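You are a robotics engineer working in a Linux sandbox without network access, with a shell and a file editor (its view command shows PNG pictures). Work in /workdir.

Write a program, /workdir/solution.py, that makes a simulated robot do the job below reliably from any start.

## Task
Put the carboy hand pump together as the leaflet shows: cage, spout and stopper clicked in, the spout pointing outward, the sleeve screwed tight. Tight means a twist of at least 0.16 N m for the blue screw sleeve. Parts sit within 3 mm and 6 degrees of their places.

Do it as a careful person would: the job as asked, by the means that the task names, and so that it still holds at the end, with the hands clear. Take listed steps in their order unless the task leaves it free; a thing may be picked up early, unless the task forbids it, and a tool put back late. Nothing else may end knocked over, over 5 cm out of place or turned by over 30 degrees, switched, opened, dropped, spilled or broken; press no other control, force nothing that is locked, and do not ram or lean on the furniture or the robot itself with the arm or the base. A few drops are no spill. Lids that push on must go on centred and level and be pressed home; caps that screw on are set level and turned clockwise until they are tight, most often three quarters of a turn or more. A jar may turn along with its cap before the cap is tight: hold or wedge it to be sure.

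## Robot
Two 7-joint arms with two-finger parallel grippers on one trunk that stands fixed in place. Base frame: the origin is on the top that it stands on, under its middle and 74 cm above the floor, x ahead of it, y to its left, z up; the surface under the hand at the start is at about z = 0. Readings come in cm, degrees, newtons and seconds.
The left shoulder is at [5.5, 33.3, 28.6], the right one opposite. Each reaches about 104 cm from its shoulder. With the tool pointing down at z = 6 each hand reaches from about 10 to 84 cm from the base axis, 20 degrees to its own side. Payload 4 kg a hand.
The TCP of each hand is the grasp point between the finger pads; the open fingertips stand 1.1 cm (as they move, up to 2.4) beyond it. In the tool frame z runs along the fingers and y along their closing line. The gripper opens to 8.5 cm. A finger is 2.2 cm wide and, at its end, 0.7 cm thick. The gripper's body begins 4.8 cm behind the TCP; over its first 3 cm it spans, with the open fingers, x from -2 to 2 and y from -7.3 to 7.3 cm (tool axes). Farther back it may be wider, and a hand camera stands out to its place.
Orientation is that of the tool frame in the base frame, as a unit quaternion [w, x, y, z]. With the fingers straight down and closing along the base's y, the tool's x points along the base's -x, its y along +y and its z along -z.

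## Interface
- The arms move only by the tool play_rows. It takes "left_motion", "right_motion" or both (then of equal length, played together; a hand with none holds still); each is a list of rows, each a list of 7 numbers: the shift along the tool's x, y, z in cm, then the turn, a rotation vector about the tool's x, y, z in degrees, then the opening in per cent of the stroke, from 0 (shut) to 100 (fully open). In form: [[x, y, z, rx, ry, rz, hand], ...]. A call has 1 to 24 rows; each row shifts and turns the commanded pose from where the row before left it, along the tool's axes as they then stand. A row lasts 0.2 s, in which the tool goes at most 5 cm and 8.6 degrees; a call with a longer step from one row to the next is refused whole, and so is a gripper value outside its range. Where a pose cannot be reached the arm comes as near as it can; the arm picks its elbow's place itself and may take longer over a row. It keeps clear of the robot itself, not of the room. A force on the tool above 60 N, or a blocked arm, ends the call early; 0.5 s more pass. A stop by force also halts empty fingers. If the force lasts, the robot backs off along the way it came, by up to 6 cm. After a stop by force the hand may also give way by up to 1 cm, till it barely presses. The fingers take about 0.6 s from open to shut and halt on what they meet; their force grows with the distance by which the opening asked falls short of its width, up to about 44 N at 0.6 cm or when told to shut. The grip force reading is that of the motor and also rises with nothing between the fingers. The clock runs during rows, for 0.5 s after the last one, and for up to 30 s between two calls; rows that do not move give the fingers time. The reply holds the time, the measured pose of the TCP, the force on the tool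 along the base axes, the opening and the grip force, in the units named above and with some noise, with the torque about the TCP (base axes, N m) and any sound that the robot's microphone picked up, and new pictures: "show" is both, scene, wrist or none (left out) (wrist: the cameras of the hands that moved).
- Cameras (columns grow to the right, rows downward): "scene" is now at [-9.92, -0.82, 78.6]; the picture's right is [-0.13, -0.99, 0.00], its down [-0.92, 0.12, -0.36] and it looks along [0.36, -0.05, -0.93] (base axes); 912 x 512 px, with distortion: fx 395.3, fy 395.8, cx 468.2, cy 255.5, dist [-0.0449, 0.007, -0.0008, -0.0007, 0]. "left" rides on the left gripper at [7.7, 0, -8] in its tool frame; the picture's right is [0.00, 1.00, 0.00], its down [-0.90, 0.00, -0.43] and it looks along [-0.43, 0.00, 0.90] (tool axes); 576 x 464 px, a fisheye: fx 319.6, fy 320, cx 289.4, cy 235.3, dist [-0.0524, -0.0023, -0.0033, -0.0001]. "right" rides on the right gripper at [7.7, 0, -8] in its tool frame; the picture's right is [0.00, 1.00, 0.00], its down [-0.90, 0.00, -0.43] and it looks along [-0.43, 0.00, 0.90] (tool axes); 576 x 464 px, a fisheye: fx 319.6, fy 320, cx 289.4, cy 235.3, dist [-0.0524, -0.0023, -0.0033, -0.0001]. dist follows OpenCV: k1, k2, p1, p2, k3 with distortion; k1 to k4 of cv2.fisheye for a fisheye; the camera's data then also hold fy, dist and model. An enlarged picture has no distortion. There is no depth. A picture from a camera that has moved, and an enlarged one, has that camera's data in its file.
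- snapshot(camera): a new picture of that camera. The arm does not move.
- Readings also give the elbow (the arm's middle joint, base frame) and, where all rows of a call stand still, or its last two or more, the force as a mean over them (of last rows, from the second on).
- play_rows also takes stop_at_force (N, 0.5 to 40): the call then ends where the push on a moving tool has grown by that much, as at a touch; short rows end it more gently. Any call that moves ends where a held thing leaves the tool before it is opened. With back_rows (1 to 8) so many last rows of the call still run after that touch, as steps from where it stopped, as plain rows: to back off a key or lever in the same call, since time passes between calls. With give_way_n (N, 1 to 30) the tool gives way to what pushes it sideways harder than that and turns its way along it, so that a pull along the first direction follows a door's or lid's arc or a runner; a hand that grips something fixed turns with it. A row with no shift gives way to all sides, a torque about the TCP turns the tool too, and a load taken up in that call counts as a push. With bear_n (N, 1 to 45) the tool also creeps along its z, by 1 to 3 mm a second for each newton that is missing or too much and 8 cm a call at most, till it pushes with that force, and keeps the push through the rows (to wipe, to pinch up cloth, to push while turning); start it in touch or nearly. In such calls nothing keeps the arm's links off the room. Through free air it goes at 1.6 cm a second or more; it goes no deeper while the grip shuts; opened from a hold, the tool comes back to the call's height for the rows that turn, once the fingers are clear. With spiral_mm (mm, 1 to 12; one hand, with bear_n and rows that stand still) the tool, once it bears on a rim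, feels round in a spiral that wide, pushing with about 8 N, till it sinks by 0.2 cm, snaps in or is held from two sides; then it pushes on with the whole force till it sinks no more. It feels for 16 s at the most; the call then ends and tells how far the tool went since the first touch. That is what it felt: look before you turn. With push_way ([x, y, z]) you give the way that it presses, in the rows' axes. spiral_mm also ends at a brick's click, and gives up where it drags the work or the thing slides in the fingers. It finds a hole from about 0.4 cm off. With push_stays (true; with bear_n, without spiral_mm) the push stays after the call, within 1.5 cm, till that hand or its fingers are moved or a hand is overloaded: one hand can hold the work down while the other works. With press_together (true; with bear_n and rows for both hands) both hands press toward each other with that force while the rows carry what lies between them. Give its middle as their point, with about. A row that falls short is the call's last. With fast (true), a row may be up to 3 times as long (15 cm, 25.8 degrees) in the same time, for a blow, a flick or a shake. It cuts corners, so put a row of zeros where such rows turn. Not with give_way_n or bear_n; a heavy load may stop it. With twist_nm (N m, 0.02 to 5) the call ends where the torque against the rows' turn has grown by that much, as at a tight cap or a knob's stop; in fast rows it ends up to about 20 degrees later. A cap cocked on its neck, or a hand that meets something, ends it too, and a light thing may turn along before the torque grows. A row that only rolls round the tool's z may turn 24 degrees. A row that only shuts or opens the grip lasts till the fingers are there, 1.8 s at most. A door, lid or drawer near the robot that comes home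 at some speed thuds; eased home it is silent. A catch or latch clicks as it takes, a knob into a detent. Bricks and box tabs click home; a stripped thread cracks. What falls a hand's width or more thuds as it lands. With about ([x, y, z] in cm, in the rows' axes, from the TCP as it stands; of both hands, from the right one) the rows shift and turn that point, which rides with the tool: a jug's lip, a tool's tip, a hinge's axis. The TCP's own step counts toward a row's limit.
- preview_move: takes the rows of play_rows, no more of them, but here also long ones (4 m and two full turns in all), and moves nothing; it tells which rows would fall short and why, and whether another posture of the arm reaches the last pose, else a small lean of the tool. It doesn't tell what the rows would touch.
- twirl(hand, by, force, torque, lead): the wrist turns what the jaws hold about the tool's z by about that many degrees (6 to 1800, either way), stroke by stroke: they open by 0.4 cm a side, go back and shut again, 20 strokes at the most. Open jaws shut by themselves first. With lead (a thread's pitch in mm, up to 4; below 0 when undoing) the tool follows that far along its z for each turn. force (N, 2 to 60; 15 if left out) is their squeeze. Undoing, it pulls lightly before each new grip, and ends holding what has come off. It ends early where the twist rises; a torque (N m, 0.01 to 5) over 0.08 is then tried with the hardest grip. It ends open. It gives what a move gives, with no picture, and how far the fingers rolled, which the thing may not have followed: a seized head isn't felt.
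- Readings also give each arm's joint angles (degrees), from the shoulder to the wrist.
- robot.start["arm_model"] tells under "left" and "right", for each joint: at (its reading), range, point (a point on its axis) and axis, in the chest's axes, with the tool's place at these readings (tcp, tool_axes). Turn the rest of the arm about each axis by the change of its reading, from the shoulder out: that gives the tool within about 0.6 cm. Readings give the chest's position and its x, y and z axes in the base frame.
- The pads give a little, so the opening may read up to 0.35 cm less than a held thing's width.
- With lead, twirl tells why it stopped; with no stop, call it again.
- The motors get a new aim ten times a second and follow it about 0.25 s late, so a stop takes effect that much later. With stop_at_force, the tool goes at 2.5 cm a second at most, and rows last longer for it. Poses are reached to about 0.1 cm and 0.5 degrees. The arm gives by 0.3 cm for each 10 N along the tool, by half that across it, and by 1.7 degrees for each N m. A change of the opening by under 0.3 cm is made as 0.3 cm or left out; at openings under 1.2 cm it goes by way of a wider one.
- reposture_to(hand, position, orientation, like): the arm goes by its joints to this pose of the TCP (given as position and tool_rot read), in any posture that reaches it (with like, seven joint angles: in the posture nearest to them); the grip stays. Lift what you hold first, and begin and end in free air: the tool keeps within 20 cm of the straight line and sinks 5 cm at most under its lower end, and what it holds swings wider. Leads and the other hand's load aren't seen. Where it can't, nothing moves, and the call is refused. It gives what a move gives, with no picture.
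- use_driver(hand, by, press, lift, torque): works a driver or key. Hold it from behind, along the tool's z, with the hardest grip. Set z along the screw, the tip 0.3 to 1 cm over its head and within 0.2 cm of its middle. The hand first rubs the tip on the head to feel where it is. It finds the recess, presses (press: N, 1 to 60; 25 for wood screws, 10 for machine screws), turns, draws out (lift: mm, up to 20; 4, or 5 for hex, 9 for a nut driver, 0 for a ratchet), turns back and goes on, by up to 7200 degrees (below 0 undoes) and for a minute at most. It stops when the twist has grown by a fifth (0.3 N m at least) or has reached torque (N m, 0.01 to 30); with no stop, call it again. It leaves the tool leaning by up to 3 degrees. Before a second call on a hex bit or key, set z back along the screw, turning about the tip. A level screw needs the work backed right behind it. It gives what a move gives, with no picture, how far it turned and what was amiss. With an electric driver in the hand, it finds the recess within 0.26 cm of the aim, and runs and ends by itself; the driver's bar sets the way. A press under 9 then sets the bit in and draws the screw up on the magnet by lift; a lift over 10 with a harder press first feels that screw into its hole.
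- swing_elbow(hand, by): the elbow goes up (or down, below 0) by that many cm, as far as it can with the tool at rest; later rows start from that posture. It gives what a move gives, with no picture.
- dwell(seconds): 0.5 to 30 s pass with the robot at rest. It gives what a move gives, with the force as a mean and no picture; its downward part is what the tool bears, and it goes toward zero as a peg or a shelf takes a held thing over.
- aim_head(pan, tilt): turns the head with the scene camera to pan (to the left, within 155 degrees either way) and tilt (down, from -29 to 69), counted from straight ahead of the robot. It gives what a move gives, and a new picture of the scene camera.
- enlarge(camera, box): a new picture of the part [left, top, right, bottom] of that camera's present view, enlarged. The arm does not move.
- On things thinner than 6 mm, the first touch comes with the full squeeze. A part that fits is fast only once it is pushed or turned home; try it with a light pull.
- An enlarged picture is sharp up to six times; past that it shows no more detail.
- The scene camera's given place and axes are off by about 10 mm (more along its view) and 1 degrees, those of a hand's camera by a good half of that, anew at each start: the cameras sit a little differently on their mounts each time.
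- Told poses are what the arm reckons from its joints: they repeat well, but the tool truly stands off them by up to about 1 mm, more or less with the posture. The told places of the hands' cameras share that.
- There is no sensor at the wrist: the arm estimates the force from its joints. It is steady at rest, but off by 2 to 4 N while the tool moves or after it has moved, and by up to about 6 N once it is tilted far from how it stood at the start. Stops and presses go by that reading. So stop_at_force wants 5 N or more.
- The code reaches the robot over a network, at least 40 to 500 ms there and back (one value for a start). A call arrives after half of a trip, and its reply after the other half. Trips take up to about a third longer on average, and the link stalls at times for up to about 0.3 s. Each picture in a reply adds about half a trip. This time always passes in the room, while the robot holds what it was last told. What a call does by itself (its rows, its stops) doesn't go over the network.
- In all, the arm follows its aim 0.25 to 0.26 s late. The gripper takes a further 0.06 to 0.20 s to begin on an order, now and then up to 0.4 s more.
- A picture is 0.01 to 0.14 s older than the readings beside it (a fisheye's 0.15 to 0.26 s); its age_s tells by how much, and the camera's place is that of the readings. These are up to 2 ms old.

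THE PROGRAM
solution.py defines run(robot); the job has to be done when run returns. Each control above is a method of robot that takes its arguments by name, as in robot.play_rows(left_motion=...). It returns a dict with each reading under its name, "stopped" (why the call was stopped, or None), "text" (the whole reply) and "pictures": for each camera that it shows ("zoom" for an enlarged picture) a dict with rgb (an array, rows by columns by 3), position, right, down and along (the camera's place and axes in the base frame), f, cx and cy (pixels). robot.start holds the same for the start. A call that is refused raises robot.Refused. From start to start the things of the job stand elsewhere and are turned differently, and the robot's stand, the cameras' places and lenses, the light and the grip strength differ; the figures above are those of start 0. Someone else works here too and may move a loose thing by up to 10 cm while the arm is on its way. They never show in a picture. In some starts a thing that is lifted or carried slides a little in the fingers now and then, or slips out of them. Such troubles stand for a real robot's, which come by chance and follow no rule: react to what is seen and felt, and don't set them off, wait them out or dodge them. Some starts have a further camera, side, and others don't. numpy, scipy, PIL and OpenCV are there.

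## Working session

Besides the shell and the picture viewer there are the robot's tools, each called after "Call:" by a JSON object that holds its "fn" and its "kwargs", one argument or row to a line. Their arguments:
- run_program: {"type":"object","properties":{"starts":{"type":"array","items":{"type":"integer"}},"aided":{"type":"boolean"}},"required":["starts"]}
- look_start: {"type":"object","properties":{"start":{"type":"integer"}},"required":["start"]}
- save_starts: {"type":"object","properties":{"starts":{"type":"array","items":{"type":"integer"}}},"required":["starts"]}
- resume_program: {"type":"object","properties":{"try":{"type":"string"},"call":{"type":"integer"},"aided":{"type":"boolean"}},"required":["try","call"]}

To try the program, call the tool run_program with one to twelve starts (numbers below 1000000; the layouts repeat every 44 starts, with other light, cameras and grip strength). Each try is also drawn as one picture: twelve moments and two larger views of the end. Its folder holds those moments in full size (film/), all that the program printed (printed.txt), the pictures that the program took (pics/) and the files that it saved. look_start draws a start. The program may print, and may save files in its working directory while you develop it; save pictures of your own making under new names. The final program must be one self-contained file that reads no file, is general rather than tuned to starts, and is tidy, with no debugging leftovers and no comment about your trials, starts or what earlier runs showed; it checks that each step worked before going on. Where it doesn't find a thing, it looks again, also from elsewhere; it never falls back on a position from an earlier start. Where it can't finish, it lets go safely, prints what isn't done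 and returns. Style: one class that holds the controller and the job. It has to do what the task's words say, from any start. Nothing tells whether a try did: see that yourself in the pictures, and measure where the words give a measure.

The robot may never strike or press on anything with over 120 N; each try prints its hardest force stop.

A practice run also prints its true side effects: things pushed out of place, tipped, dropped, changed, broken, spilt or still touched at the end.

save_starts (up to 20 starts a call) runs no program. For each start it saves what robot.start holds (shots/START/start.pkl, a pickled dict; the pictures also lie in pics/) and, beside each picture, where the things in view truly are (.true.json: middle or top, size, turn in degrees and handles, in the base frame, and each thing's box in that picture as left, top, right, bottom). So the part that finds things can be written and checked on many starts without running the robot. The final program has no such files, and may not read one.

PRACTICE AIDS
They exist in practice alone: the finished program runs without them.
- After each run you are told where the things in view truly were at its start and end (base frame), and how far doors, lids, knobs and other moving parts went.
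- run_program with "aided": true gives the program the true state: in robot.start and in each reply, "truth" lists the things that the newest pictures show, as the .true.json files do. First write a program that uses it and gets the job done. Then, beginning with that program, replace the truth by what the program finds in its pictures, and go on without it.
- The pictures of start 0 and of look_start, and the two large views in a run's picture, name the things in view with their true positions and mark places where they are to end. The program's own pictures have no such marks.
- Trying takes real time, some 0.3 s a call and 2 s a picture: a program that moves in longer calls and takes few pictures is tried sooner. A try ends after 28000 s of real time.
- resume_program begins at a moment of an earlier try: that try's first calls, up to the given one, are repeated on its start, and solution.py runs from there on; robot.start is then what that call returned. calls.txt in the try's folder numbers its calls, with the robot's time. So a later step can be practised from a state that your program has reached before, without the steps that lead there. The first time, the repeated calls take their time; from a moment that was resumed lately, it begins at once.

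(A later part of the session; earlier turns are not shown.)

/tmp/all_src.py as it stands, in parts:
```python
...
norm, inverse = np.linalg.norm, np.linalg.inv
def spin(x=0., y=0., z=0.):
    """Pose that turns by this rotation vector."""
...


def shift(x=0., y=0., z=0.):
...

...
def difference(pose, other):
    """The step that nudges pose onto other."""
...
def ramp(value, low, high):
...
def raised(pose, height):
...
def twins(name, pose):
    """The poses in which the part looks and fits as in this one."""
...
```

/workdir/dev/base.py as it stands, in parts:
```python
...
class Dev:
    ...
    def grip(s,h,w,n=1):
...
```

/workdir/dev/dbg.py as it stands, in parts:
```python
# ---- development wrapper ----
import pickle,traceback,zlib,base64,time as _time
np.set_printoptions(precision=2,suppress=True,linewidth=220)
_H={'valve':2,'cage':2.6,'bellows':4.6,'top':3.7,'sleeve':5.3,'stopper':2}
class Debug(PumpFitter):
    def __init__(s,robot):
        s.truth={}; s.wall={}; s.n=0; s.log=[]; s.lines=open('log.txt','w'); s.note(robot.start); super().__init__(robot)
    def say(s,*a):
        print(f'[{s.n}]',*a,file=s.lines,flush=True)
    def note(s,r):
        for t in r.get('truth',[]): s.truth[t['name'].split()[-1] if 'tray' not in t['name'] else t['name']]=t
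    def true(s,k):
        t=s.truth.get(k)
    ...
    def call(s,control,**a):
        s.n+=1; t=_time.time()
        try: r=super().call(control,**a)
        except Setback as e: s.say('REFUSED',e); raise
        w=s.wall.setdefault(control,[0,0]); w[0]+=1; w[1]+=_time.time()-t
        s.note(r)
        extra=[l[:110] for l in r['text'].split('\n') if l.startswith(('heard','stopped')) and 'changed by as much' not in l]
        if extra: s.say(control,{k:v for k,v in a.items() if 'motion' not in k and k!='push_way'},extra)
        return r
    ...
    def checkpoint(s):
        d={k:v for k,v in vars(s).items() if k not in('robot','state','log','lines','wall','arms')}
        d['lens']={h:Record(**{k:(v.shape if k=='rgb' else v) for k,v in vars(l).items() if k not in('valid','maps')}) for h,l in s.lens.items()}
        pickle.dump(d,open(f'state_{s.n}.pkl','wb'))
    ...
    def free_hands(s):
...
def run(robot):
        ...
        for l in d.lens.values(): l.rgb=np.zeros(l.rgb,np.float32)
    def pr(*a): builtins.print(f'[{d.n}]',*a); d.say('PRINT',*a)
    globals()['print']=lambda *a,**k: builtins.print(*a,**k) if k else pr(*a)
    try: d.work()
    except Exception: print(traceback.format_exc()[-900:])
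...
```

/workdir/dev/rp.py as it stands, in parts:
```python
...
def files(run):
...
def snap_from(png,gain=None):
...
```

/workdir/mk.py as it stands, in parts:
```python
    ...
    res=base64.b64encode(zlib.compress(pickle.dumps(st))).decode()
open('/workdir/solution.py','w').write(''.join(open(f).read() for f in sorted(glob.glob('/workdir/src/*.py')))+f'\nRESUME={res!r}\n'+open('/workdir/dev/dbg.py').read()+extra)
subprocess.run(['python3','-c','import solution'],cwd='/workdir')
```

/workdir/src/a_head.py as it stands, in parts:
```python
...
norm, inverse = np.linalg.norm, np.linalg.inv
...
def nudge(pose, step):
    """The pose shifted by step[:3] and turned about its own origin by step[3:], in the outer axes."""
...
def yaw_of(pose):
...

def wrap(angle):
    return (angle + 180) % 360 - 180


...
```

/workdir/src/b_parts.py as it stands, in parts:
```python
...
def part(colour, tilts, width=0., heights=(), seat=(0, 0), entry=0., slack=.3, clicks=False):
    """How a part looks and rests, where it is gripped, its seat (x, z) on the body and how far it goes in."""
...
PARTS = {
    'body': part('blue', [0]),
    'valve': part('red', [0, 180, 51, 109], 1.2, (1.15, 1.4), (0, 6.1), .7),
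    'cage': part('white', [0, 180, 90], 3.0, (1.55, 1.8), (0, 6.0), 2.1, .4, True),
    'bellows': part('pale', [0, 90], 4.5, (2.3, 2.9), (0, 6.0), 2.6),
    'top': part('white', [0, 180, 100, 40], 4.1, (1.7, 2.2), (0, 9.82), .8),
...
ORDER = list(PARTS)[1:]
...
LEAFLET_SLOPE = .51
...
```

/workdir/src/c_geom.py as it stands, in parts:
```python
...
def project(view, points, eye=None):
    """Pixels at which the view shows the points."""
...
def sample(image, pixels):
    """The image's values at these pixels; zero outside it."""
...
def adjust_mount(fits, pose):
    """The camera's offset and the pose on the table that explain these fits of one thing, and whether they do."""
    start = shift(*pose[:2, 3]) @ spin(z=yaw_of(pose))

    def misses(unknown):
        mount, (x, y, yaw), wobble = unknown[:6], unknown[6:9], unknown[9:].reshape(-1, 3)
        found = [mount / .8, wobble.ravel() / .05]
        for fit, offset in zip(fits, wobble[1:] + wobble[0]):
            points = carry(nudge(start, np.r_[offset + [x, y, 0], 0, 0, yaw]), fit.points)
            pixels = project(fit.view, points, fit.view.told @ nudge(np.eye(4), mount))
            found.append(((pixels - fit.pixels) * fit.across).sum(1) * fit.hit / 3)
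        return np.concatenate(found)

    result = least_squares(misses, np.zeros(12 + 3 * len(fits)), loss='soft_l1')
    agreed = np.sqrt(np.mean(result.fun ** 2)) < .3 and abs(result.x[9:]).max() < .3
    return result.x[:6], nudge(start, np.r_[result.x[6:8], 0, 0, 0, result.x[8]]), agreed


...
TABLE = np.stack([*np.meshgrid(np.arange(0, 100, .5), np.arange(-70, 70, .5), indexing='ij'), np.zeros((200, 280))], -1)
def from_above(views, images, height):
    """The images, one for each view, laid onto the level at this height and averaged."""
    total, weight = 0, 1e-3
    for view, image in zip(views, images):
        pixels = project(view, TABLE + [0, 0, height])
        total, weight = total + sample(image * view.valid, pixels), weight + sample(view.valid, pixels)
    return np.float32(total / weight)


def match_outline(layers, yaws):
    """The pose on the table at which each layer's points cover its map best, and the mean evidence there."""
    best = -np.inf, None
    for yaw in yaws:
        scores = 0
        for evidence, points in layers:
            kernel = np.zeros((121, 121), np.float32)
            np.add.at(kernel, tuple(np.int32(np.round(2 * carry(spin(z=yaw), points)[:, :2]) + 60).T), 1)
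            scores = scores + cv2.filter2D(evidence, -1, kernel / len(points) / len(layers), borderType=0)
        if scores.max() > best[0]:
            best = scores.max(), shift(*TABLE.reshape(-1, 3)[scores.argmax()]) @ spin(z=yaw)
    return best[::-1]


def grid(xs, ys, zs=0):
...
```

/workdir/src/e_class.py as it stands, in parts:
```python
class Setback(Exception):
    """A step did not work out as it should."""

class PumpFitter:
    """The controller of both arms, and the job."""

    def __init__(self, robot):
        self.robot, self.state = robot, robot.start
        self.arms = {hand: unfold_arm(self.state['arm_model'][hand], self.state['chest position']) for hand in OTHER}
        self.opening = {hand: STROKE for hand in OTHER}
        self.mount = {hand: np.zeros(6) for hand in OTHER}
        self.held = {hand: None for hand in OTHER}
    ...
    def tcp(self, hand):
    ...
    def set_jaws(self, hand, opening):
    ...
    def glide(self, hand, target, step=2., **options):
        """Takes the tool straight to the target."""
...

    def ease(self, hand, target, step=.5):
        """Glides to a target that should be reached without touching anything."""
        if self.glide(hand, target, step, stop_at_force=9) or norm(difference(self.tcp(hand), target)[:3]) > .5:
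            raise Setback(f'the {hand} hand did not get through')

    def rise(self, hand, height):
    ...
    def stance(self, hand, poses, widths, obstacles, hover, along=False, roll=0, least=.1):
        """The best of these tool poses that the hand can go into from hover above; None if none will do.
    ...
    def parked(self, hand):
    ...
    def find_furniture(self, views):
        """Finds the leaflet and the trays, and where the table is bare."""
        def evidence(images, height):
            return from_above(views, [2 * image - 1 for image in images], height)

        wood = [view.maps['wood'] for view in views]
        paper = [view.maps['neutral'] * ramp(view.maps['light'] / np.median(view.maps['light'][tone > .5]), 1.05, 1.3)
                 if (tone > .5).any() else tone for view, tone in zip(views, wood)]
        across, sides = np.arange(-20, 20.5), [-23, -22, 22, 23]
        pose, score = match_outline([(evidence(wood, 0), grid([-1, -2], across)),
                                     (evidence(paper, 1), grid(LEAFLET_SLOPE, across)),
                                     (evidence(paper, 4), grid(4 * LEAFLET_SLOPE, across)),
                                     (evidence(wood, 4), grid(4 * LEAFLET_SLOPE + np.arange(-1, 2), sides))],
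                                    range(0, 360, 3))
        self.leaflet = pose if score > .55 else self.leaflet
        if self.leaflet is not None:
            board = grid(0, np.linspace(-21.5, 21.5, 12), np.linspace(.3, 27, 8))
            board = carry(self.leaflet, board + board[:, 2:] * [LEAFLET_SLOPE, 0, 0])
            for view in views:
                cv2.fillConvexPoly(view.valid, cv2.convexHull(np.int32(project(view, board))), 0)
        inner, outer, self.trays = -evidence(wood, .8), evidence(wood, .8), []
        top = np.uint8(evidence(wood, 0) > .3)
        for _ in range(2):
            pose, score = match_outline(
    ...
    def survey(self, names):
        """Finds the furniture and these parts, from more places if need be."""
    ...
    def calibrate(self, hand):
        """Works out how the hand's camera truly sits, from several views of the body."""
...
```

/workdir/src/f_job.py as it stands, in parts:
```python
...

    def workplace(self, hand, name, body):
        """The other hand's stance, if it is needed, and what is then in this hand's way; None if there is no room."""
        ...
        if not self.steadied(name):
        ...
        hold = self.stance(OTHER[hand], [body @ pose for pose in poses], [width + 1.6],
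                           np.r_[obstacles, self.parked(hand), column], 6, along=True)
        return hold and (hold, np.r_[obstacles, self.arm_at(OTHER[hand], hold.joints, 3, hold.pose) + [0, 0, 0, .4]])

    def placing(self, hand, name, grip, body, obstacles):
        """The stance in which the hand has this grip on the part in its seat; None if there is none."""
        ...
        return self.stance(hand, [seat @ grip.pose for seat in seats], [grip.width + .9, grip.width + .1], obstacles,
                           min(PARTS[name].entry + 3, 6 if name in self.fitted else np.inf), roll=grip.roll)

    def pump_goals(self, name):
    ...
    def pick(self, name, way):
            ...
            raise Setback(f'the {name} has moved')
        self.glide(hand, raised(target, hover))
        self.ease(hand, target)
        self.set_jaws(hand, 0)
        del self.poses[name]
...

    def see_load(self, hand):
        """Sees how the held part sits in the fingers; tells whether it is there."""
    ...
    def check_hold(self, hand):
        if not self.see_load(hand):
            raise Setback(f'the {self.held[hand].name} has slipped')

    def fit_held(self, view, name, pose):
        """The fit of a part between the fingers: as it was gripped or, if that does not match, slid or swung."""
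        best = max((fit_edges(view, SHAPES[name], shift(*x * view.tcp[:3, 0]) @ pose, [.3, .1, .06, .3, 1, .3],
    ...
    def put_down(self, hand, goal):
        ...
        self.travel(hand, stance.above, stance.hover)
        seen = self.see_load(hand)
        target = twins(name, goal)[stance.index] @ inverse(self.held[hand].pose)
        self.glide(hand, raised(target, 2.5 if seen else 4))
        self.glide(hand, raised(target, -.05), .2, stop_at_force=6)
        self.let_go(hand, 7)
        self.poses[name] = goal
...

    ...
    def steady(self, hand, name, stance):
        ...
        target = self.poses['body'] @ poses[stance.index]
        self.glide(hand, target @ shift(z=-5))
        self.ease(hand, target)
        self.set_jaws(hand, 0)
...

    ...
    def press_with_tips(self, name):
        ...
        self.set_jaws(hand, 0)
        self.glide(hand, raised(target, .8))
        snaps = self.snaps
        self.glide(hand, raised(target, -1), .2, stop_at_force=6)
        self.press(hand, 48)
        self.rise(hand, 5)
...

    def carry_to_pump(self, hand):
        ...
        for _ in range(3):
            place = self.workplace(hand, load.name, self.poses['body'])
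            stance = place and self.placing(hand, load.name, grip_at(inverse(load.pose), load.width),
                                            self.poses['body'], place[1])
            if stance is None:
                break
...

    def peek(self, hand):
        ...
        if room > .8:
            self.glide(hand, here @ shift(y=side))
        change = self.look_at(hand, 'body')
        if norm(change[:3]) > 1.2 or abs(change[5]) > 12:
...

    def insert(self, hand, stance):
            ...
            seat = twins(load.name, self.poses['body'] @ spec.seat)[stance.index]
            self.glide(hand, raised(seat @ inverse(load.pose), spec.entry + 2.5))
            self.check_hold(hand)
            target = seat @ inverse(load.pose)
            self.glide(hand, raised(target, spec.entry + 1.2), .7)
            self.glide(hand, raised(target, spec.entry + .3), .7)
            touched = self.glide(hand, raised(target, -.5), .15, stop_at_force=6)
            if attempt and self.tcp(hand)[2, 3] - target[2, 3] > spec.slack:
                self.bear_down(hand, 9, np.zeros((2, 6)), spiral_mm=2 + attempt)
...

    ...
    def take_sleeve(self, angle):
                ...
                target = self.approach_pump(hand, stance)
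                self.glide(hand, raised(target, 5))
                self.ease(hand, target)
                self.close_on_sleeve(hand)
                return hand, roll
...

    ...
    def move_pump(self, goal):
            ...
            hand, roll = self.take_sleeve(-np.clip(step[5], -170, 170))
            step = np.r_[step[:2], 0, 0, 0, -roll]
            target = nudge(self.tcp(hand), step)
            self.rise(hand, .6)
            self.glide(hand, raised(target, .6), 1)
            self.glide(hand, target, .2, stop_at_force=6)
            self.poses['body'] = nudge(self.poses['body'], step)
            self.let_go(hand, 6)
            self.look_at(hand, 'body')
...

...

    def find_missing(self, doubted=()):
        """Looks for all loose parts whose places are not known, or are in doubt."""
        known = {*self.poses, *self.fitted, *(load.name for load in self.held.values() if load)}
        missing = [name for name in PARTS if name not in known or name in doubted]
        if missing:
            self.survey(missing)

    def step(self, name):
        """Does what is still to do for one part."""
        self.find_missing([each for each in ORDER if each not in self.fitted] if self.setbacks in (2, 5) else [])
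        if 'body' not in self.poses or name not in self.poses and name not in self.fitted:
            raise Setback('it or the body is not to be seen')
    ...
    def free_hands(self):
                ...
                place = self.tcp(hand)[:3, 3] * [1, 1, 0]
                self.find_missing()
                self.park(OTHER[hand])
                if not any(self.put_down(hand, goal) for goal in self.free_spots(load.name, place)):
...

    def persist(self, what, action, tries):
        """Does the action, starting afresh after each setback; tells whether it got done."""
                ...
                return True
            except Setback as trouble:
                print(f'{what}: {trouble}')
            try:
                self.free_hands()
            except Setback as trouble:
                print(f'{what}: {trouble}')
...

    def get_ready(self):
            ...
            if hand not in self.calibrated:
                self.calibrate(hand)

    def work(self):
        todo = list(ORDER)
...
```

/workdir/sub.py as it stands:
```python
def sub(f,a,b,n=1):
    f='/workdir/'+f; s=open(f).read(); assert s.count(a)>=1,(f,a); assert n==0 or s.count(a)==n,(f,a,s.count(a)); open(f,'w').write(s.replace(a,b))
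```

View /tmp/m.png

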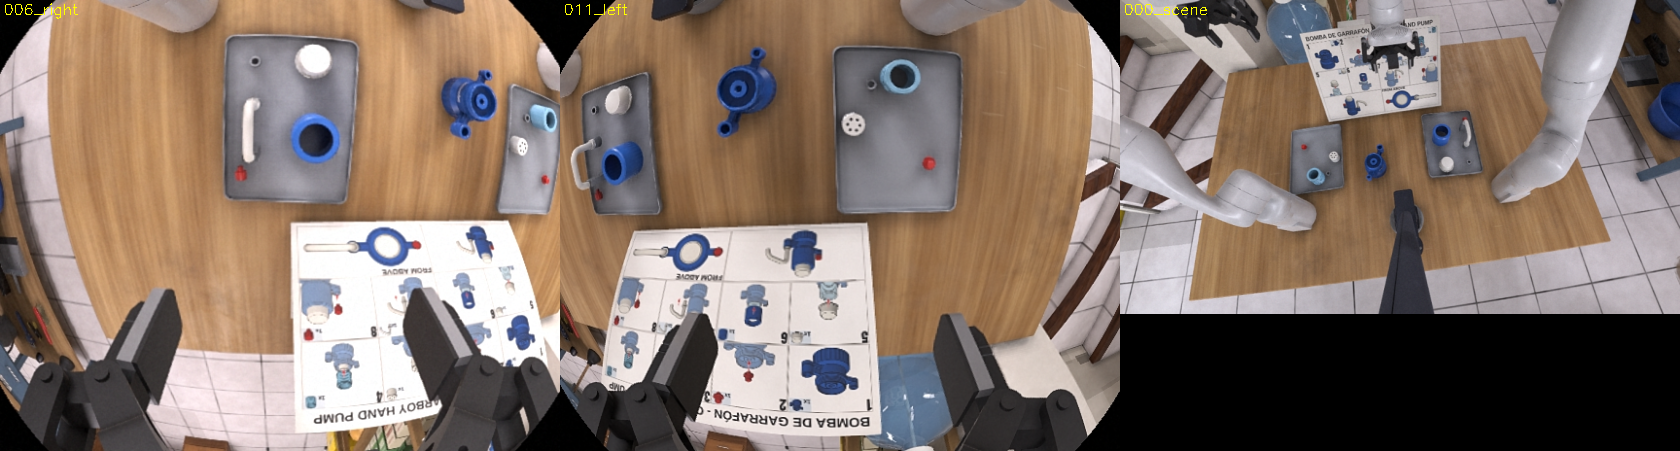

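```bash
cd /workdir && python3 - <<'E'
from sub import sub
sub('src/c_geom.py','''    """The pose on the table at which each layer's points cover its map best, and the mean evidence there."""''','''    """The pose on the table at which all layers' points cover their maps best, and the evidence there."""''')
sub('src/c_geom.py','''        scores = 0
        for evidence, points in layers:''','''        covers = []
        for evidence, points in layers:''')
sub('src/c_geom.py','''            scores = scores + cv2.filter2D(evidence, -1, kernel / len(points) / len(layers), borderType=0)
''','''            covers.append(cv2.filter2D(evidence, -1, kernel / len(points), borderType=0))
        scores = (np.mean(covers, 0) + np.min(covers, 0)) / 2
''')
sub('src/e_class.py','''        across, sides = np.arange(-20, 20.5), [-23, -22, 22, 23]
        pose, score = match_outline([(evidence(wood, 0), grid([-1, -2], across)),
                                     (evidence(paper, 1), grid(LEAFLET_SLOPE, across)),
                                     (evidence(paper, 4), grid(4 * LEAFLET_SLOPE, across)),
                                     (evidence(wood, 4), grid(4 * LEAFLET_SLOPE + np.arange(-1, 2), sides))],
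                                    range(0, 360, 3))
        self.leaflet = pose if score > .55 else self.leaflet
''','''        across, depth, beside = np.arange(-20, 20.5), 3 * LEAFLET_SLOPE, evidence(wood, 3)
        pose, score = match_outline(
            [(evidence(wood, 0), grid([-1, -2], across)), (evidence(paper, 1), grid(LEAFLET_SLOPE, across)),
             (-beside, grid(depth, across)), (beside, grid(depth + np.arange(-1, 3), [22, 23])),
             (beside, grid(depth + np.arange(-1, 3), [-22, -23]))], range(0, 360, 3))
        self.leaflet = pose if score > .45 else self.leaflet
''')
E
cat > dev/t10.py <<'E'
from rp import *
import rp
from multiprocessing import Pool
_mo=match_outline
def job(a):
    tag,F,truth=a; S=[]
    def mo(*a): r=_mo(*a); S.append(r[1]); return r
    rp.match_outline=mo
    s=PumpFitter.__new__(PumpFitter); s.leaflet=None; V=[snap_from(f) for f in F]; s.find_furniture(V)
    c=truth['leaflet']; T=shift(*c['centre'][:2])@spin(z=c['yaw']+90)@shift(-9.3)
    tr=[min(norm(t[:2,3]-v['centre'][:2]) for t in s.trays) if s.trays else 99 for k,v in truth.items() if 'tray' in k]
    return f"{tag} {np.round(S,2)} {s.leaflet is not None and difference(T,s.leaflet)[[0,1,5]].round(1)} {np.round(tr,1)}"
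def truth(n):
    d={}
    for f in glob.glob(f'/workdir/shots/{n}/pics/*.true.json'):
        j=json.load(open(f))
        for t in (j if isinstance(j,list) else j['things']): d[t['name']]=t
    return d
if __name__=='__main__':
    J=[]
    for run in sys.argv[1:]:
        n=int(run.split('start')[1])%44
        F=[f for f in files(run) if 'zoom' not in f][:2]; J.append((run,F,truth(n)))
    print(*Pool(2).map(job,J),sep='\n')
E
cd dev; python3 t10.py 018_start2 020_start0 020_start1 020_start6 020_start9
```

```text
multiprocessing.pool.RemoteTraceback: 
"""
Traceback (most recent call last):
  File "/workdir/dev/t10.py", line 10, in job
    c=truth['leaflet']; T=shift(*c['centre'][:2])@spin(z=c['yaw']+90)@shift(-9.3)
      ~~~~~^^^^^^^^^^^
KeyError: 'leaflet'
"""

The above exception was the direct cause of the following exception:

Traceback (most recent call last):
  File "/workdir/dev/t10.py", line 24, in <module>
    print(*Pool(2).map(job,J),sep='\n')
           ~~~~~~~~~~~^^^^^^^
KeyError: 'leaflet'
```

```bash
cd /workdir/dev && sed -i "s/d\[t\['name'\]\]=t/d[t['name'].split()[-1] if 'tray' not in t['name'] else t['name']]=t/" t10.py && python3 t10.py 018_start2 020_start0 020_start1 020_start6 020_start9
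```

```text
018_start2 [0.81 0.8  0.74] [-0.5 -0.1  1. ] [1.1 0.6]
020_start0 [0.37 0.47 0.47] False [1.2 0.4]
020_start1 [0.72 0.78 0.66] [-0.2 -0.6 -1. ] [1.1]
020_start6 [0.5  0.65 0.61] [ 0.1 -0.2  0. ] [1.2 0.3]
020_start9 [0.58 0.56 0.52] [-1.2 -0.1 -1. ] [0.9 1.1]
```

```bash
cd /workdir/dev && cat > t11.py <<'E'
from rp import *
ims=[]
for run in sys.argv[1:]:
    V=[snap_from(f) for f in files(run) if 'zoom' not in f][:2]
    wood=[v.maps['wood'] for v in V]
    paper = [v.maps['neutral'] * ramp(v.maps['light'] / np.median(v.maps['light'][t > .5]), 1.05, 1.3) for v,t in zip(V,wood)]
    ims.append(np.hstack([from_above(V,[2*i-1 for i in I],h)[20:130,30:250] for I,h in ((wood,0),(paper,1),(wood,3))]))
cv2.imwrite('/tmp/m.png',cv2.resize(np.vstack(ims)*127+128,None,fx=2.4,fy=2.4))
E
python3 t11.py 020_start0 020_start6 020_start9
```

```text
[ WARN:0@12.515] global loadsave.cpp:1063 imwrite_ Unsupported depth image for selected encoder is fallbacked to CV_8U.
```

View /tmp/m.png

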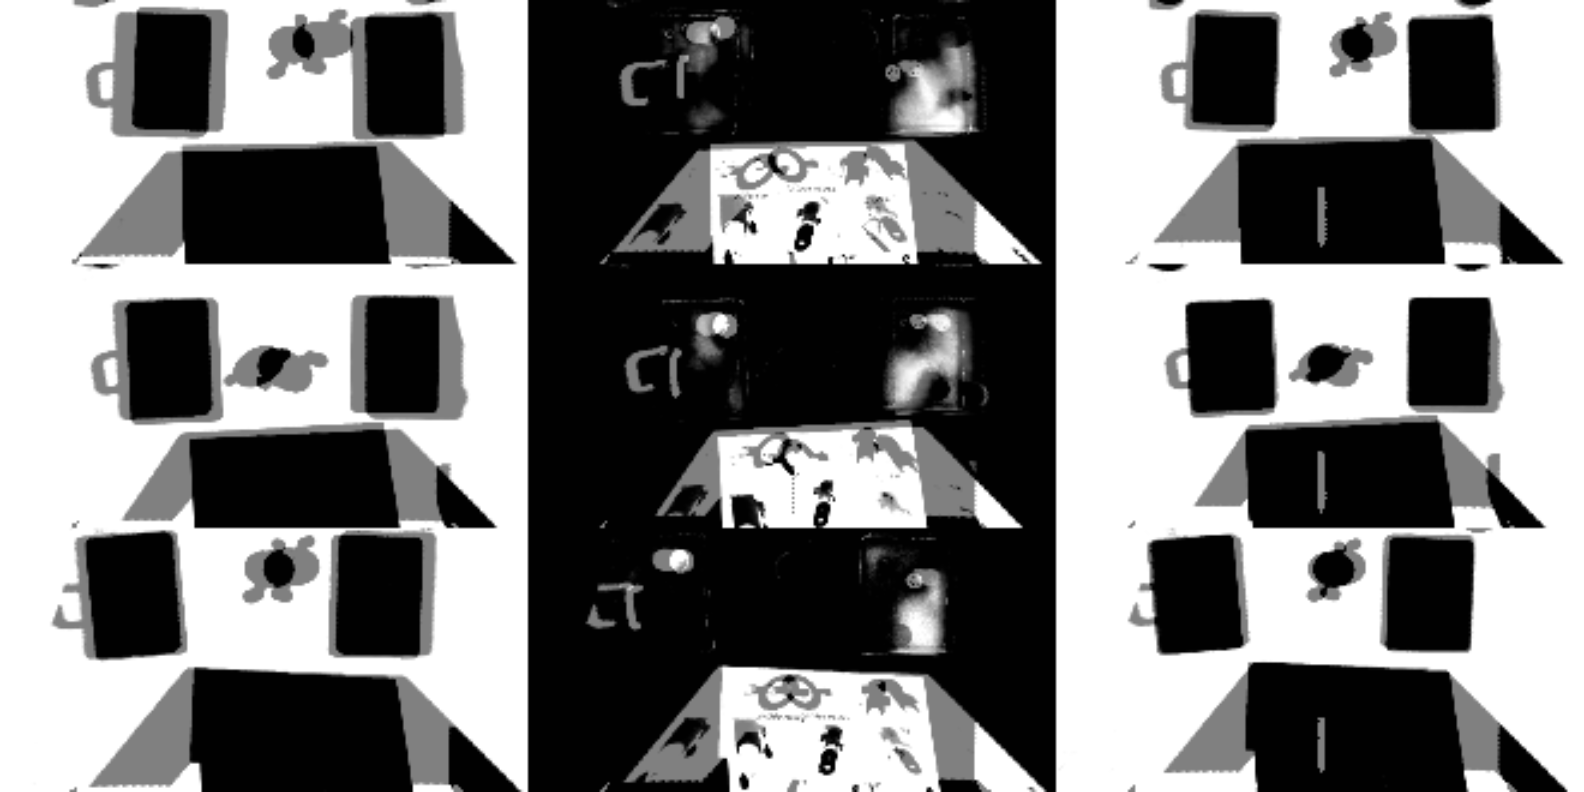

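```bash
cd /workdir && python3 - <<'E'
from sub import sub
sub('src/c_geom.py','''    """The images, one for each view, laid onto the level at this height and averaged."""
    total, weight = 0, 1e-3
    for view, image in zip(views, images):
        pixels = project(view, TABLE + [0, 0, height])
        total, weight = total + sample(image * view.valid, pixels), weight + sample(view.valid, pixels)
''','''    """The images, one for each view, laid onto the level at this height; the nearest views count most."""
    total, weight = 0, 1e-6
    for view, image in zip(views, images):
        pixels, nearness = project(view, TABLE + [0, 0, height]), (45 / norm(TABLE - view.eye[:3, 3], axis=2)) ** 8
        total += sample(image * view.valid, pixels) * nearness
        weight += sample(view.valid, pixels) * nearness
''')
sub('src/e_class.py',"[(evidence(wood, 0), grid([-1, -2], across)),","[(from_above(views, wood, 0), grid([-1, -2], across)),")
sub('src/e_class.py',"""across)), (evidence(paper, 1), grid(LEAFLET_SLOPE, across)),
             (-beside, grid(depth, across)), (beside, grid(depth + np.arange(-1, 3), [22, 23])),
""","""across)), (-beside, grid(depth, across)),
             (evidence(paper, 1), grid(LEAFLET_SLOPE, across)), (beside, grid(depth + np.arange(-1, 3), [22, 23])),
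""")
E
cd dev; python3 t10.py 018_start2 020_start0 020_start1 020_start6 020_start9
```

```text
018_start2 [0.85 0.93 0.9 ] [-1.   0.4 -2. ] [0.3 0.6]
020_start0 [0.85 0.68 0.67] [ 0.7  0.1 -1. ] [0.6 0.8]
020_start1 [0.91 0.91 0.75] [-0.2 -0.6 -1. ] [1.1]
020_start6 [0.82 0.94 0.7 ] [ 0.1 -0.2  0. ] [1.2 0.5]
020_start9 [0.91 0.73 0.64] [-1.2 -0.1 -1. ] [0.6 1.6]
```

```bash
cd /workdir && python3 - <<'E'
from sub import sub
E,F='src/e_class.py','src/f_job.py'
sub(E,'pose if score > .45 else','pose if score > .55 else')
sub(E,'''    def ease(self, hand, target, step=.5):
        """Glides to a target that should be reached without touching anything."""
        if self.glide(hand, target, step, stop_at_force=9) or norm(difference(self.tcp(hand), target)[:3]) > .5:
            raise Setback(f'the {hand} hand did not get through')
''','''    def ease(self, hand, target):
        """Glides to a target that should be reached without touching anything."""
        if self.glide(hand, target, .6, stop_at_force=10) or norm(difference(self.tcp(hand), target)[:3]) > .5:
            raise Setback(f'the {hand} hand did not get through')

    def feel_down(self, hand, target, beyond):
        """Lowers the tool gently to the target and on by that much at most; tells whether it touched."""
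        height = self.tcp(hand)[2, 3] - target[2, 3]
        if height > 2 and self.glide(hand, raised(target, 1.2), max(.2, height / 24), stop_at_force=6):
            return True
        return bool(self.glide(hand, raised(target, -beyond), .15, stop_at_force=6))
''')
sub(F,'''        self.glide(hand, raised(target, hover))
        self.ease(hand, target)
        self.set_jaws(hand, 0)''','''        self.ease(hand, raised(target, hover))
        self.ease(hand, target)
        self.set_jaws(hand, 0)''')
sub(F,'''        seen = self.see_load(hand)
        target = twins(name, goal)[stance.index] @ inverse(self.held[hand].pose)
        self.glide(hand, raised(target, 2.5 if seen else 4))
        self.glide(hand, raised(target, -.05), .2, stop_at_force=6)
''','''        self.see_load(hand)
        target = twins(name, goal)[stance.index] @ inverse(self.held[hand].pose)
        self.ease(hand, raised(target, 5))
        self.feel_down(hand, target, .05)
''')
sub(F,'''        self.glide(hand, target @ shift(z=-5))
''','''        self.ease(hand, target @ shift(z=-5))
''')
sub(F,'''        self.glide(hand, raised(target, .8))
        snaps = self.snaps
        self.glide(hand, raised(target, -1), .2, stop_at_force=6)
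''','''        self.ease(hand, raised(target, 2.5))
        snaps = self.snaps
        self.feel_down(hand, target, 1.2)
''')
sub(F,'''            self.glide(hand, here @ shift(y=side))
''','''            self.ease(hand, here @ shift(y=side))
''')
sub(F,'''            self.glide(hand, raised(seat @ inverse(load.pose), spec.entry + 2.5))
''','''            self.ease(hand, raised(seat @ inverse(load.pose), spec.entry + 2.5))
''')
sub(F,'''            self.glide(hand, raised(target, spec.entry + 1.2), .7)
            self.glide(hand, raised(target, spec.entry + .3), .7)
            touched = self.glide(hand, raised(target, -.5), .15, stop_at_force=6)
''','''            self.ease(hand, raised(target, spec.entry + .9))
            touched = self.feel_down(hand, target, .6)
''')
sub(F,'''                self.glide(hand, raised(target, 5))
                self.ease(hand, target)
                self.close_on''','''                self.ease(hand, raised(target, 5))
                self.ease(hand, target)
                self.close_on''')
sub(F,'''            self.glide(hand, raised(target, .6), 1)
            self.glide(hand, target, .2, stop_at_force=6)
            self.poses['body'] = nudge(self.poses['body'], step)
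''','''            self.glide(hand, raised(target, .6), 1, stop_at_force=15)
            self.feel_down(hand, raised(self.tcp(hand), -.6), 0)
            self.poses['body'] = self.tcp(hand) @ grip
''')
sub(F,'''            step = np.r_[step[:2], 0, 0, 0, -roll]
            target = nudge(self.tcp(hand), step)
''','''            grip = inverse(self.tcp(hand)) @ self.poses['body']
            target = nudge(self.tcp(hand), np.r_[step[:2], 0, 0, 0, -roll])
''')
sub(F,'''            self.poses['body'] = self.tcp(hand) @ grip
''','''            self.poses['body'] = standing(self.tcp(hand) @ grip)
''')
sub('src/a_head.py','''def wrap(angle):''','''def standing(pose):
    """The pose set upright on the table."""
    return shift(*pose[:2, 3]) @ spin(z=yaw_of(pose))


def wrap(angle):''')
sub('src/c_geom.py',"start = shift(*pose[:2, 3]) @ spin(z=yaw_of(pose))","start = standing(pose)")
sub(F,'''        self.glide(hand, raised(target, 5))
        self.ease(hand, target)
        tight''','''        self.ease(hand, raised(target, 5))
        self.ease(hand, target)
        tight''')
# looser room at execution
sub(F,"def workplace(self, hand, name, body):","def workplace(self, hand, name, body, least=.12):")
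sub(F,"np.r_[obstacles, self.parked(hand), column], 6, along=True)","np.r_[obstacles, self.parked(hand), column], 6, along=True, least=least)")
sub(F,"def placing(self, hand, name, grip, body, obstacles):","def placing(self, hand, name, grip, body, obstacles, least=.12):")
sub(F,"6 if name in self.fitted else np.inf), roll=grip.roll)","6 if name in self.fitted else np.inf),\n                           roll=grip.roll, least=least)")
sub(F,"place = self.workplace(hand, load.name, self.poses['body'])","place = self.workplace(hand, load.name, self.poses['body'], 0)")
sub(F,"self.poses['body'], place[1])\n            if stance is None","self.poses['body'], place[1], 0)\n            if stance is None")
sub(F,'''    def find_missing(self, doubted=()):
        """Looks for all loose parts whose places are not known, or are in doubt."""
        known = {*self.poses, *self.fitted, *(load.name for load in self.held.values() if load)}
        missing = [name for name in PARTS if name not in known or name in doubted]
        if missing:
            self.survey(missing)

    def step(self, name):
        """Does what is still to do for one part."""
        self.find_missing([each for each in ORDER if each not in self.fitted] if self.setbacks in (2, 5) else [])
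''','''    def find_missing(self, needed):
        """If the place of a needed part is not known, looks for all parts whose places are not known."""
        known = {*self.poses, *self.fitted, *(load.name for load in self.held.values() if load)}
        if not known.issuperset(needed):
            self.survey([name for name in PARTS if name not in known])

    def step(self, name):
        """Does what is still to do for one part."""
        if self.setbacks in (2, 5):
            self.survey([each for each in PARTS if each not in self.fitted])
        self.find_missing(['body', name])
''')
sub(F,"                self.find_missing()\n","                self.find_missing(['body'])\n")
sub(F,'''                self.calibrate(hand)
''','''                self.calibrate(hand)
        self.find_missing(PARTS)
''')
sub(F,'''            except Setback as trouble:
                print(f'{what}: {trouble}')
            try:
                self.free_hands()
            except Setback as trouble:''','''            except TROUBLES as trouble:
                print(f'{what}: {trouble}')
            try:
                self.free_hands()
            except TROUBLES as trouble:''')
sub(E,'''class PumpFitter:''','''TROUBLES = Setback, ArithmeticError, LookupError, ValueError, cv2.error


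class PumpFitter:''')
D='dev/dbg.py'
sub(D,"    def pr(*a): builtins.print(f'[{d.n}]',*a); d.say('PRINT',*a)","""    def pr(*a):
        builtins.print(f'[{d.n}]',*a); d.say('PRINT',*a)
        if sys.exc_info()[0] not in(None,Setback): d.say(traceback.format_exc()[-900:])""")
sub(D,"import pickle,traceback","import sys,pickle,traceback")
sub(D,"        s.n+=1; t=_time.time()\n","        s.n+=1; t=_time.time()\n        if t-s.t0>LIMIT: raise RuntimeError('dev time limit')\n")
sub(D,"s.truth={}; s.wall","s.t0=_time.time(); s.truth={}; s.wall")
sub(D,"'robot','state',","'robot','t0','state',")
sub(D,"class Debug(PumpFitter):","LIMIT=3000; TRIES=4\nclass Debug(PumpFitter):\n    def persist(s,what,action,tries): return super().persist(what,action,min(tries,TRIES))")
E
grep -n "self.glide" src/f_job.py; python3 mk.py; grep WALL runs/020_start6/log.txt | cut -c1-300
```

```text
140:        self.glide(hand, raised(self.tcp(hand), hover), 1)
174:        self.glide(hand, self.tcp(hand) @ shift(z=-height) if along else raised(self.tcp(hand), height), 1.5)
309:            self.glide(hand, raised(target, spec.entry + 3), .5)
398:            self.glide(hand, raised(target, .6), 1, stop_at_force=15)
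502:                    self.glide(hand, raised(self.tcp(hand), 3 - self.tcp(hand)[2, 3]), .4, stop_at_force=6)
506:                self.glide(hand, self.tcp(hand) @ shift(z=-3), 1, stop_at_force=15)
[1522] WALL {'play_rows': (249, 729), 'reposture_to': (478, 1203), 'snapshot': (72, 81), 'enlarge': (723, 1036)} total 3687 cpu 536
```

Call:
{"fn": "run_program", "kwargs": {
  "starts": [0,1,3,4,6,7,9,12],
  "aided": true
}}

```text
start 0: the program ran to its end; ended at 937 s after 444 calls; force stops 0; side effects: none; picture: runs/022_start0/film.png
truly, at the start (base frame, cm): hand pump body middle [19.0, 7.8, 3.7], turned -25.0 degrees; red mushroom valve middle [29.6, 32.5, 1.4], turned -9.0 degrees; pale blue bellows middle [17.7, 27.6, 2.7], turned 82.0 degrees; white push top middle [16.1, -15.3, 2.3], turned 162.0 degrees; white valve cage middle [24.2, 21.7, 1.7], turned -35.0 degrees; blue screw sleeve middle [26.5, -15.3, 3.1], turned -169.0 degrees; white spout middle [25.4, -23.4, 4.6], turned -2.0 degrees; red vent stopper middle [31.9, -25.2, 1.2], turned 130.0 degrees; hand pump leaflet middle [49.1, 3.1, 13.3], turned -89.0 degrees; spout parts tray middle [24.3, -18.5, 2.5], turned -92.0 degrees; valve parts tray middle [25.2, 28.2, 0.7], turned -89.0 degrees
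truly, at the end (base frame, cm): hand pump body middle [17.8, 8.0, 3.7], turned -120.0 degrees; white push top middle [18.0, 8.2, 11.7], turned 117.0 degrees; blue screw sleeve middle [18.0, 8.3, 8.7], turned -4.0 degrees; white spout middle [13.6, 0.9, 8.5], turned -120.0 degrees; red vent stopper middle [31.9, -25.0, 1.2], turned 92.0 degrees; valve parts tray middle [25.2, 28.2, 0.7], turned -89.0 degrees; spout parts tray middle [24.3, -18.5, 2.5], turned -92.0 degrees
[298] sleeve: the body has moved
[415] stopper: there is no way to take the stopper
[423] stopper: there is no way to take the stopper
[436] stopper: there is no way to take the stopper
[438] stopper: there is no way to take the stopper
[444] Not done: stopper.

start 1: the program ran to its end; ended at 1079 s after 538 calls; force stops 0; side effects: none; picture: runs/022_start1/film.png
truly, at the start (base frame, cm): hand pump body middle [29.2, -6.9, 3.7], turned -37.0 degrees; red mushroom valve middle [27.8, 19.8, 1.4], turned 105.0 degrees; pale blue bellows middle [21.3, 10.9, 2.7], turned 36.0 degrees; white push top middle [22.2, -26.6, 2.3], turned 89.0 degrees; white valve cage middle [30.4, 10.0, 1.7], turned 71.0 degrees; blue screw sleeve middle [38.0, -25.4, 3.1], turned 179.0 degrees; white spout middle [31.0, -35.7, 4.6], turned -2.0 degrees; red vent stopper middle [30.2, -25.5, 1.2], turned -106.0 degrees; hand pump leaflet middle [54.5, -7.7, 13.3], turned -92.0 degrees; spout parts tray middle [29.9, -30.9, 2.5], turned -92.0 degrees; carboy pump middle [93.0, 26.0, 26.7], slid to -0.0 (shut 0.0, open 3.0)
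truly, at the end (base frame, cm): hand pump body middle [28.5, -5.4, 3.7], turned 77.0 degrees; red mushroom valve middle [28.4, -5.8, 7.1], turned 132.0 degrees; pale blue bellows middle [28.4, -5.7, 8.3], turned -96.0 degrees; white push top middle [28.4, -5.7, 11.7], turned -145.0 degrees; white valve cage middle [28.4, -5.7, 7.3], turned -168.0 degrees; blue screw sleeve middle [28.4, -5.7, 8.7], turned -30.0 degrees; white spout middle [30.4, 2.6, 8.5], turned 77.0 degrees; red vent stopper middle [27.3, -10.5, 5.8], turned -119.0 degrees; spout parts tray middle [29.9, -30.9, 2.5], turned -92.0 degrees; valve parts tray middle [22.6, 13.7, 0.7], turned -84.0 degrees
truly, parts that move: carboy pump slides from 0 (shut) to 30 (open) mm: -0 at the start, -0 to -0 on the way, -0 at the end
[538] The pump is put together.

start 3: the program ran to its end; ended at 1281 s after 571 calls; force stops 0; side effects: none; picture: runs/022_start3/film.png
truly, at the start (base frame, cm): hand pump body middle [28.1, -8.0, 3.7], turned 171.0 degrees; red mushroom valve middle [27.0, 13.9, 1.4], turned 164.0 degrees; pale blue bellows middle [35.5, 20.6, 2.7], turned -123.0 degrees; white push top middle [25.5, -26.2, 2.3], turned -109.0 degrees; white valve cage middle [21.2, 9.7, 1.7], turned -149.0 degrees; blue screw sleeve middle [35.3, -24.4, 3.1], turned -82.0 degrees; white spout middle [31.2, -33.6, 4.6], turned 8.0 degrees; red vent stopper middle [23.6, -31.8, 1.2], turned 76.0 degrees; hand pump leaflet middle [54.7, -8.5, 13.3], turned -93.0 degrees; valve parts tray middle [30.0, 16.0, 0.7], turned -90.0 degrees; spout parts tray middle [29.3, -29.0, 2.5], turned -82.0 degrees
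truly, at the end (base frame, cm): hand pump body middle [29.5, -7.5, 3.7], turned 78.0 degrees; white push top middle [29.4, -7.9, 11.7], turned 179.0 degrees; blue screw sleeve middle [29.4, -7.9, 8.7], turned 143.0 degrees; white spout middle [31.1, 0.5, 8.5], turned 79.0 degrees; red vent stopper middle [23.5, -31.5, 1.2], turned -170.0 degrees; spout parts tray middle [29.3, -29.0, 2.5], turned -82.0 degrees; valve parts tray middle [30.0, 16.0, 0.7], turned -90.0 degrees
[519] stopper: the stopper cannot be brought to its seat
[546] stopper: the stopper cannot be brought to its seat
[563] stopper: there is no way to take the stopper
[565] stopper: there is no way to take the stopper
[571] Not done: stopper.

start 4: the program ran to its end; ended at 864 s after 463 calls; force stops 0; side effects: none; picture: runs/022_start4/film.png
truly, at the start (base frame, cm): hand pump body middle [24.5, -6.9, 3.7], turned -159.0 degrees; red mushroom valve middle [30.0, 20.3, 1.4], turned 172.0 degrees; pale blue bellows middle [30.2, 9.2, 2.7], turned -91.0 degrees; white push top middle [28.2, -25.5, 2.3], turned 159.0 degrees; white valve cage middle [23.0, 12.1, 1.7], turned 19.0 degrees; blue screw sleeve middle [36.5, -26.6, 3.1], turned -90.0 degrees; white spout middle [31.2, -35.2, 4.6], turned 0.0 degrees; red vent stopper middle [24.3, -33.9, 1.2], turned 57.0 degrees; hand pump leaflet middle [54.8, -6.2, 13.3], turned -94.0 degrees; valve parts tray middle [28.2, 14.8, 0.7], turned -78.0 degrees; spout parts tray middle [30.0, -30.4, 2.5], turned -90.0 degrees
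truly, at the end (base frame, cm): hand pump body middle [24.1, -6.2, 3.7], turned -171.0 degrees; white push top middle [24.4, -6.2, 11.7], turned -177.0 degrees; blue screw sleeve middle [24.4, -6.2, 8.7], turned 8.0 degrees; white spout middle [16.0, -7.5, 8.5], turned -171.0 degrees; red vent stopper middle [24.4, -34.0, 1.2], turned -29.0 degrees; spout parts tray middle [30.0, -30.4, 2.5], turned -90.0 degrees; valve parts tray middle [28.2, 14.8, 0.7], turned -78.0 degrees
[432] stopper: there is no way to take the stopper
[440] stopper: there is no way to take the stopper
[455] stopper: there is no way to take the stopper
[457] stopper: there is no way to take the stopper
[463] Not done: stopper.

start 6: the program ran to its end; ended at 1122 s after 509 calls; force stops 0; side effects: none; picture: runs/022_start6/film.png
truly, at the start (base frame, cm): hand pump body middle [30.2, 1.5, 3.7], turned 115.0 degrees; red mushroom valve middle [26.1, 26.2, 1.4], turned 109.0 degrees; pale blue bellows middle [34.9, 30.5, 2.7], turned -173.0 degrees; white push top middle [22.2, -14.7, 2.3], turned -32.0 degrees; white valve cage middle [21.8, 27.0, 1.7], turned 80.0 degrees; blue screw sleeve middle [34.6, -17.3, 3.1], turned -12.0 degrees; white spout middle [30.7, -24.1, 4.6], turned 2.0 degrees; red vent stopper middle [23.2, -23.4, 1.2], turned 23.0 degrees; hand pump leaflet middle [53.7, 5.2, 13.3], turned -87.0 degrees; valve parts tray middle [28.7, 28.2, 0.7], turned -91.0 degrees; spout parts tray middle [29.2, -19.4, 2.5], turned -88.0 degrees
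truly, at the end (base frame, cm): hand pump body middle [30.3, 1.0, 3.7], turned -102.0 degrees; red mushroom valve middle [30.4, 1.3, 7.1], turned -140.0 degrees; pale blue bellows middle [30.3, 1.3, 8.3], turned -21.0 degrees; white push top middle [30.4, 1.3, 11.7], turned -150.0 degrees; white valve cage middle [30.4, 1.3, 7.3], turned -8.0 degrees; blue screw sleeve middle [30.4, 1.3, 8.7], turned 112.0 degrees; white spout middle [28.6, -7.0, 8.5], turned -102.0 degrees; red vent stopper middle [23.2, -23.2, 1.2], turned 74.0 degrees; valve parts tray middle [28.7, 28.2, 0.7], turned -91.0 degrees; spout parts tray middle [29.2, -19.4, 2.5], turned -88.0 degrees
[92] valve: there is no way to take the valve
[94] valve: there is no way to take the valve
[368] sleeve: the body has moved
[427] spout: the spout has moved
[477] stopper: there is no way to take the stopper
[485] stopper: there is no way to take the stopper
[501] stopper: there is no way to take the stopper
[503] stopper: there is no way to take the stopper
[509] Not done: stopper.

start 7: the program ran to its end; ended at 1058 s after 547 calls; force stops 0; side effects: none; picture: runs/022_start7/film.png
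truly, at the start (base frame, cm): hand pump body middle [46.4, -4.2, 3.7], turned -56.0 degrees; red mushroom valve middle [26.7, -8.3, 1.4], turned 160.0 degrees; pale blue bellows middle [29.0, -2.3, 2.7], turned -5.0 degrees; white push top middle [66.2, -2.7, 2.3], turned -91.0 degrees; white valve cage middle [21.9, 8.1, 1.7], turned -37.0 degrees; blue screw sleeve middle [64.3, 7.6, 3.1], turned 144.0 degrees; white spout middle [73.8, -0.8, 4.6], turned 83.0 degrees; red vent stopper middle [71.4, -7.1, 1.2], turned -77.0 degrees; hand pump leaflet middle [44.9, 23.6, 13.3], turned 0.0 degrees; valve parts tray middle [27.0, -0.6, 0.7], turned -4.0 degrees; spout parts tray middle [68.9, -1.5, 2.5], turned -6.0 degrees
truly, at the end (base frame, cm): hand pump body middle [42.3, -12.6, 3.7], turned 41.0 degrees; white push top middle [41.9, -12.9, 11.7], turned 34.0 degrees; blue screw sleeve middle [42.0, -12.9, 8.7], turned -101.0 degrees; white spout middle [48.5, -7.3, 8.5], turned 41.0 degrees; red vent stopper middle [68.1, -7.5, 1.4], turned -102.0 degrees; hand pump leaflet middle [44.9, 23.6, 13.3], turned 0.0 degrees
truly, parts that move: carboy pump slides from 0 (shut) to 30 (open) mm: -0 at the start, -0 to -0 on the way, -0 at the end
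[32] looking round: the views of the body do not agree
[424] spout: the spout has moved
[499] stopper: the stopper cannot be brought to its seat
[519] stopper: the stopper cannot be brought to its seat
[540] stopper: there is no way to take the stopper
[542] stopper: there is no way to take the stopper
[547] Not done: stopper.

start 9: the program ran to its end; ended at 1057 s after 509 calls; force stops 0; side effects: none; picture: runs/022_start9/film.png
truly, at the start (base frame, cm): hand pump body middle [19.7, 2.5, 3.7], turned -25.0 degrees; red mushroom valve middle [16.5, 27.7, 1.4], turned 65.0 degrees; pale blue bellows middle [31.9, 17.1, 2.7], turned -53.0 degrees; white push top middle [18.1, -22.9, 2.3], turned -85.0 degrees; white valve cage middle [21.2, 24.8, 1.7], turned 157.0 degrees; blue screw sleeve middle [29.5, -22.4, 3.1], turned 86.0 degrees; white spout middle [26.6, -30.9, 4.6], turned 5.0 degrees; red vent stopper middle [17.4, -31.8, 1.6], turned -85.0 degrees; hand pump leaflet middle [50.0, 5.8, 13.3], turned -92.0 degrees; valve parts tray middle [24.5, 22.7, 0.7], turned -91.0 degrees; spout parts tray middle [24.9, -26.3, 2.5], turned -85.0 degrees; carboy pump middle [88.0, 31.0, 26.7], slid to -0.0 (shut 0.0, open 3.0)
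truly, at the end (base frame, cm): hand pump body middle [19.4, 3.3, 3.7], turned -124.0 degrees; red mushroom valve middle [19.6, 3.6, 7.1], turned 91.0 degrees; pale blue bellows middle [19.7, 3.6, 8.3], turned 125.0 degrees; white push top middle [19.7, 3.6, 11.7], turned 77.0 degrees; white valve cage middle [19.6, 3.6, 7.3], turned -162.0 degrees; blue screw sleeve middle [19.6, 3.6, 8.7], turned 22.0 degrees; white spout middle [14.9, -3.6, 8.5], turned -124.0 degrees; red vent stopper middle [19.9, 19.8, 1.4], turned -105.0 degrees; spout parts tray middle [25.0, -26.3, 2.5], turned -85.0 degrees; valve parts tray middle [24.5, 22.7, 0.7], turned -91.0 degrees; hand pump leaflet middle [50.0, 5.8, 13.3], turned -92.0 degrees
truly, parts that move: carboy pump slides from 0 (shut) to 30 (open) mm: -0 at the start, -0 to -0 on the way, -0 at the end
[423] stopper: there is no way to take the stopper
[431] stopper: there is no way to take the stopper
[475] stopper: the body has moved
[501] stopper: the body has moved
[509] Not done: stopper.

start 12: the program ran to its end; ended at 1178 s after 624 calls; force stops 0; side effects: none; picture: runs/022_start12/film.png
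truly, at the start (base frame, cm): hand pump body middle [25.4, 1.8, 3.7], turned 100.0 degrees; red mushroom valve middle [23.3, 23.1, 1.4], turned 54.0 degrees; pale blue bellows middle [33.8, 29.9, 2.7], turned 12.0 degrees; white push top middle [26.8, -15.6, 2.3], turned -40.0 degrees; white valve cage middle [32.4, 22.7, 1.7], turned 80.0 degrees; blue screw sleeve middle [36.8, -19.0, 3.1], turned -97.0 degrees; white spout middle [30.5, -26.9, 4.6], turned -7.0 degrees; red vent stopper middle [23.2, -24.1, 1.2], turned 160.0 degrees; hand pump leaflet middle [54.7, 3.6, 13.3], turned -90.0 degrees; spout parts tray middle [29.9, -22.0, 2.5], turned -97.0 degrees; valve parts tray middle [26.6, 25.5, 0.7], turned -107.0 degrees; carboy pump middle [93.0, 36.0, 26.7], slid to -0.0 (shut 0.0, open 3.0)
truly, at the end (base frame, cm): hand pump body middle [26.6, 1.6, 3.7], turned -79.0 degrees; red mushroom valve middle [26.5, 2.0, 7.1], turned 65.0 degrees; pale blue bellows middle [26.5, 1.9, 8.3], turned 60.0 degrees; white push top middle [26.5, 2.0, 11.7], turned 89.0 degrees; white valve cage middle [26.5, 2.0, 7.3], turned 151.0 degrees; blue screw sleeve middle [26.5, 2.0, 8.7], turned 94.0 degrees; white spout middle [28.1, -6.4, 8.5], turned -79.0 degrees; red vent stopper middle [25.6, 6.8, 5.8], turned 58.0 degrees; valve parts tray middle [26.6, 25.5, 0.7], turned -107.0 degrees; spout parts tray middle [29.9, -22.0, 2.5], turned -97.0 degrees
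truly, parts that move: carboy pump slides from 0 (shut) to 30 (open) mm: -0 at the start, -0 to -0 on the way, -0 at the end; brown mailer left inner wall turns from 90 (shut) to 0 (open) degrees: 0 at the start, 0 to 0 on the way, 0 at the end
[133] cage: the cage is not where it was
[184] cage: the cage is not where it was
[624] The pump is put together.
```

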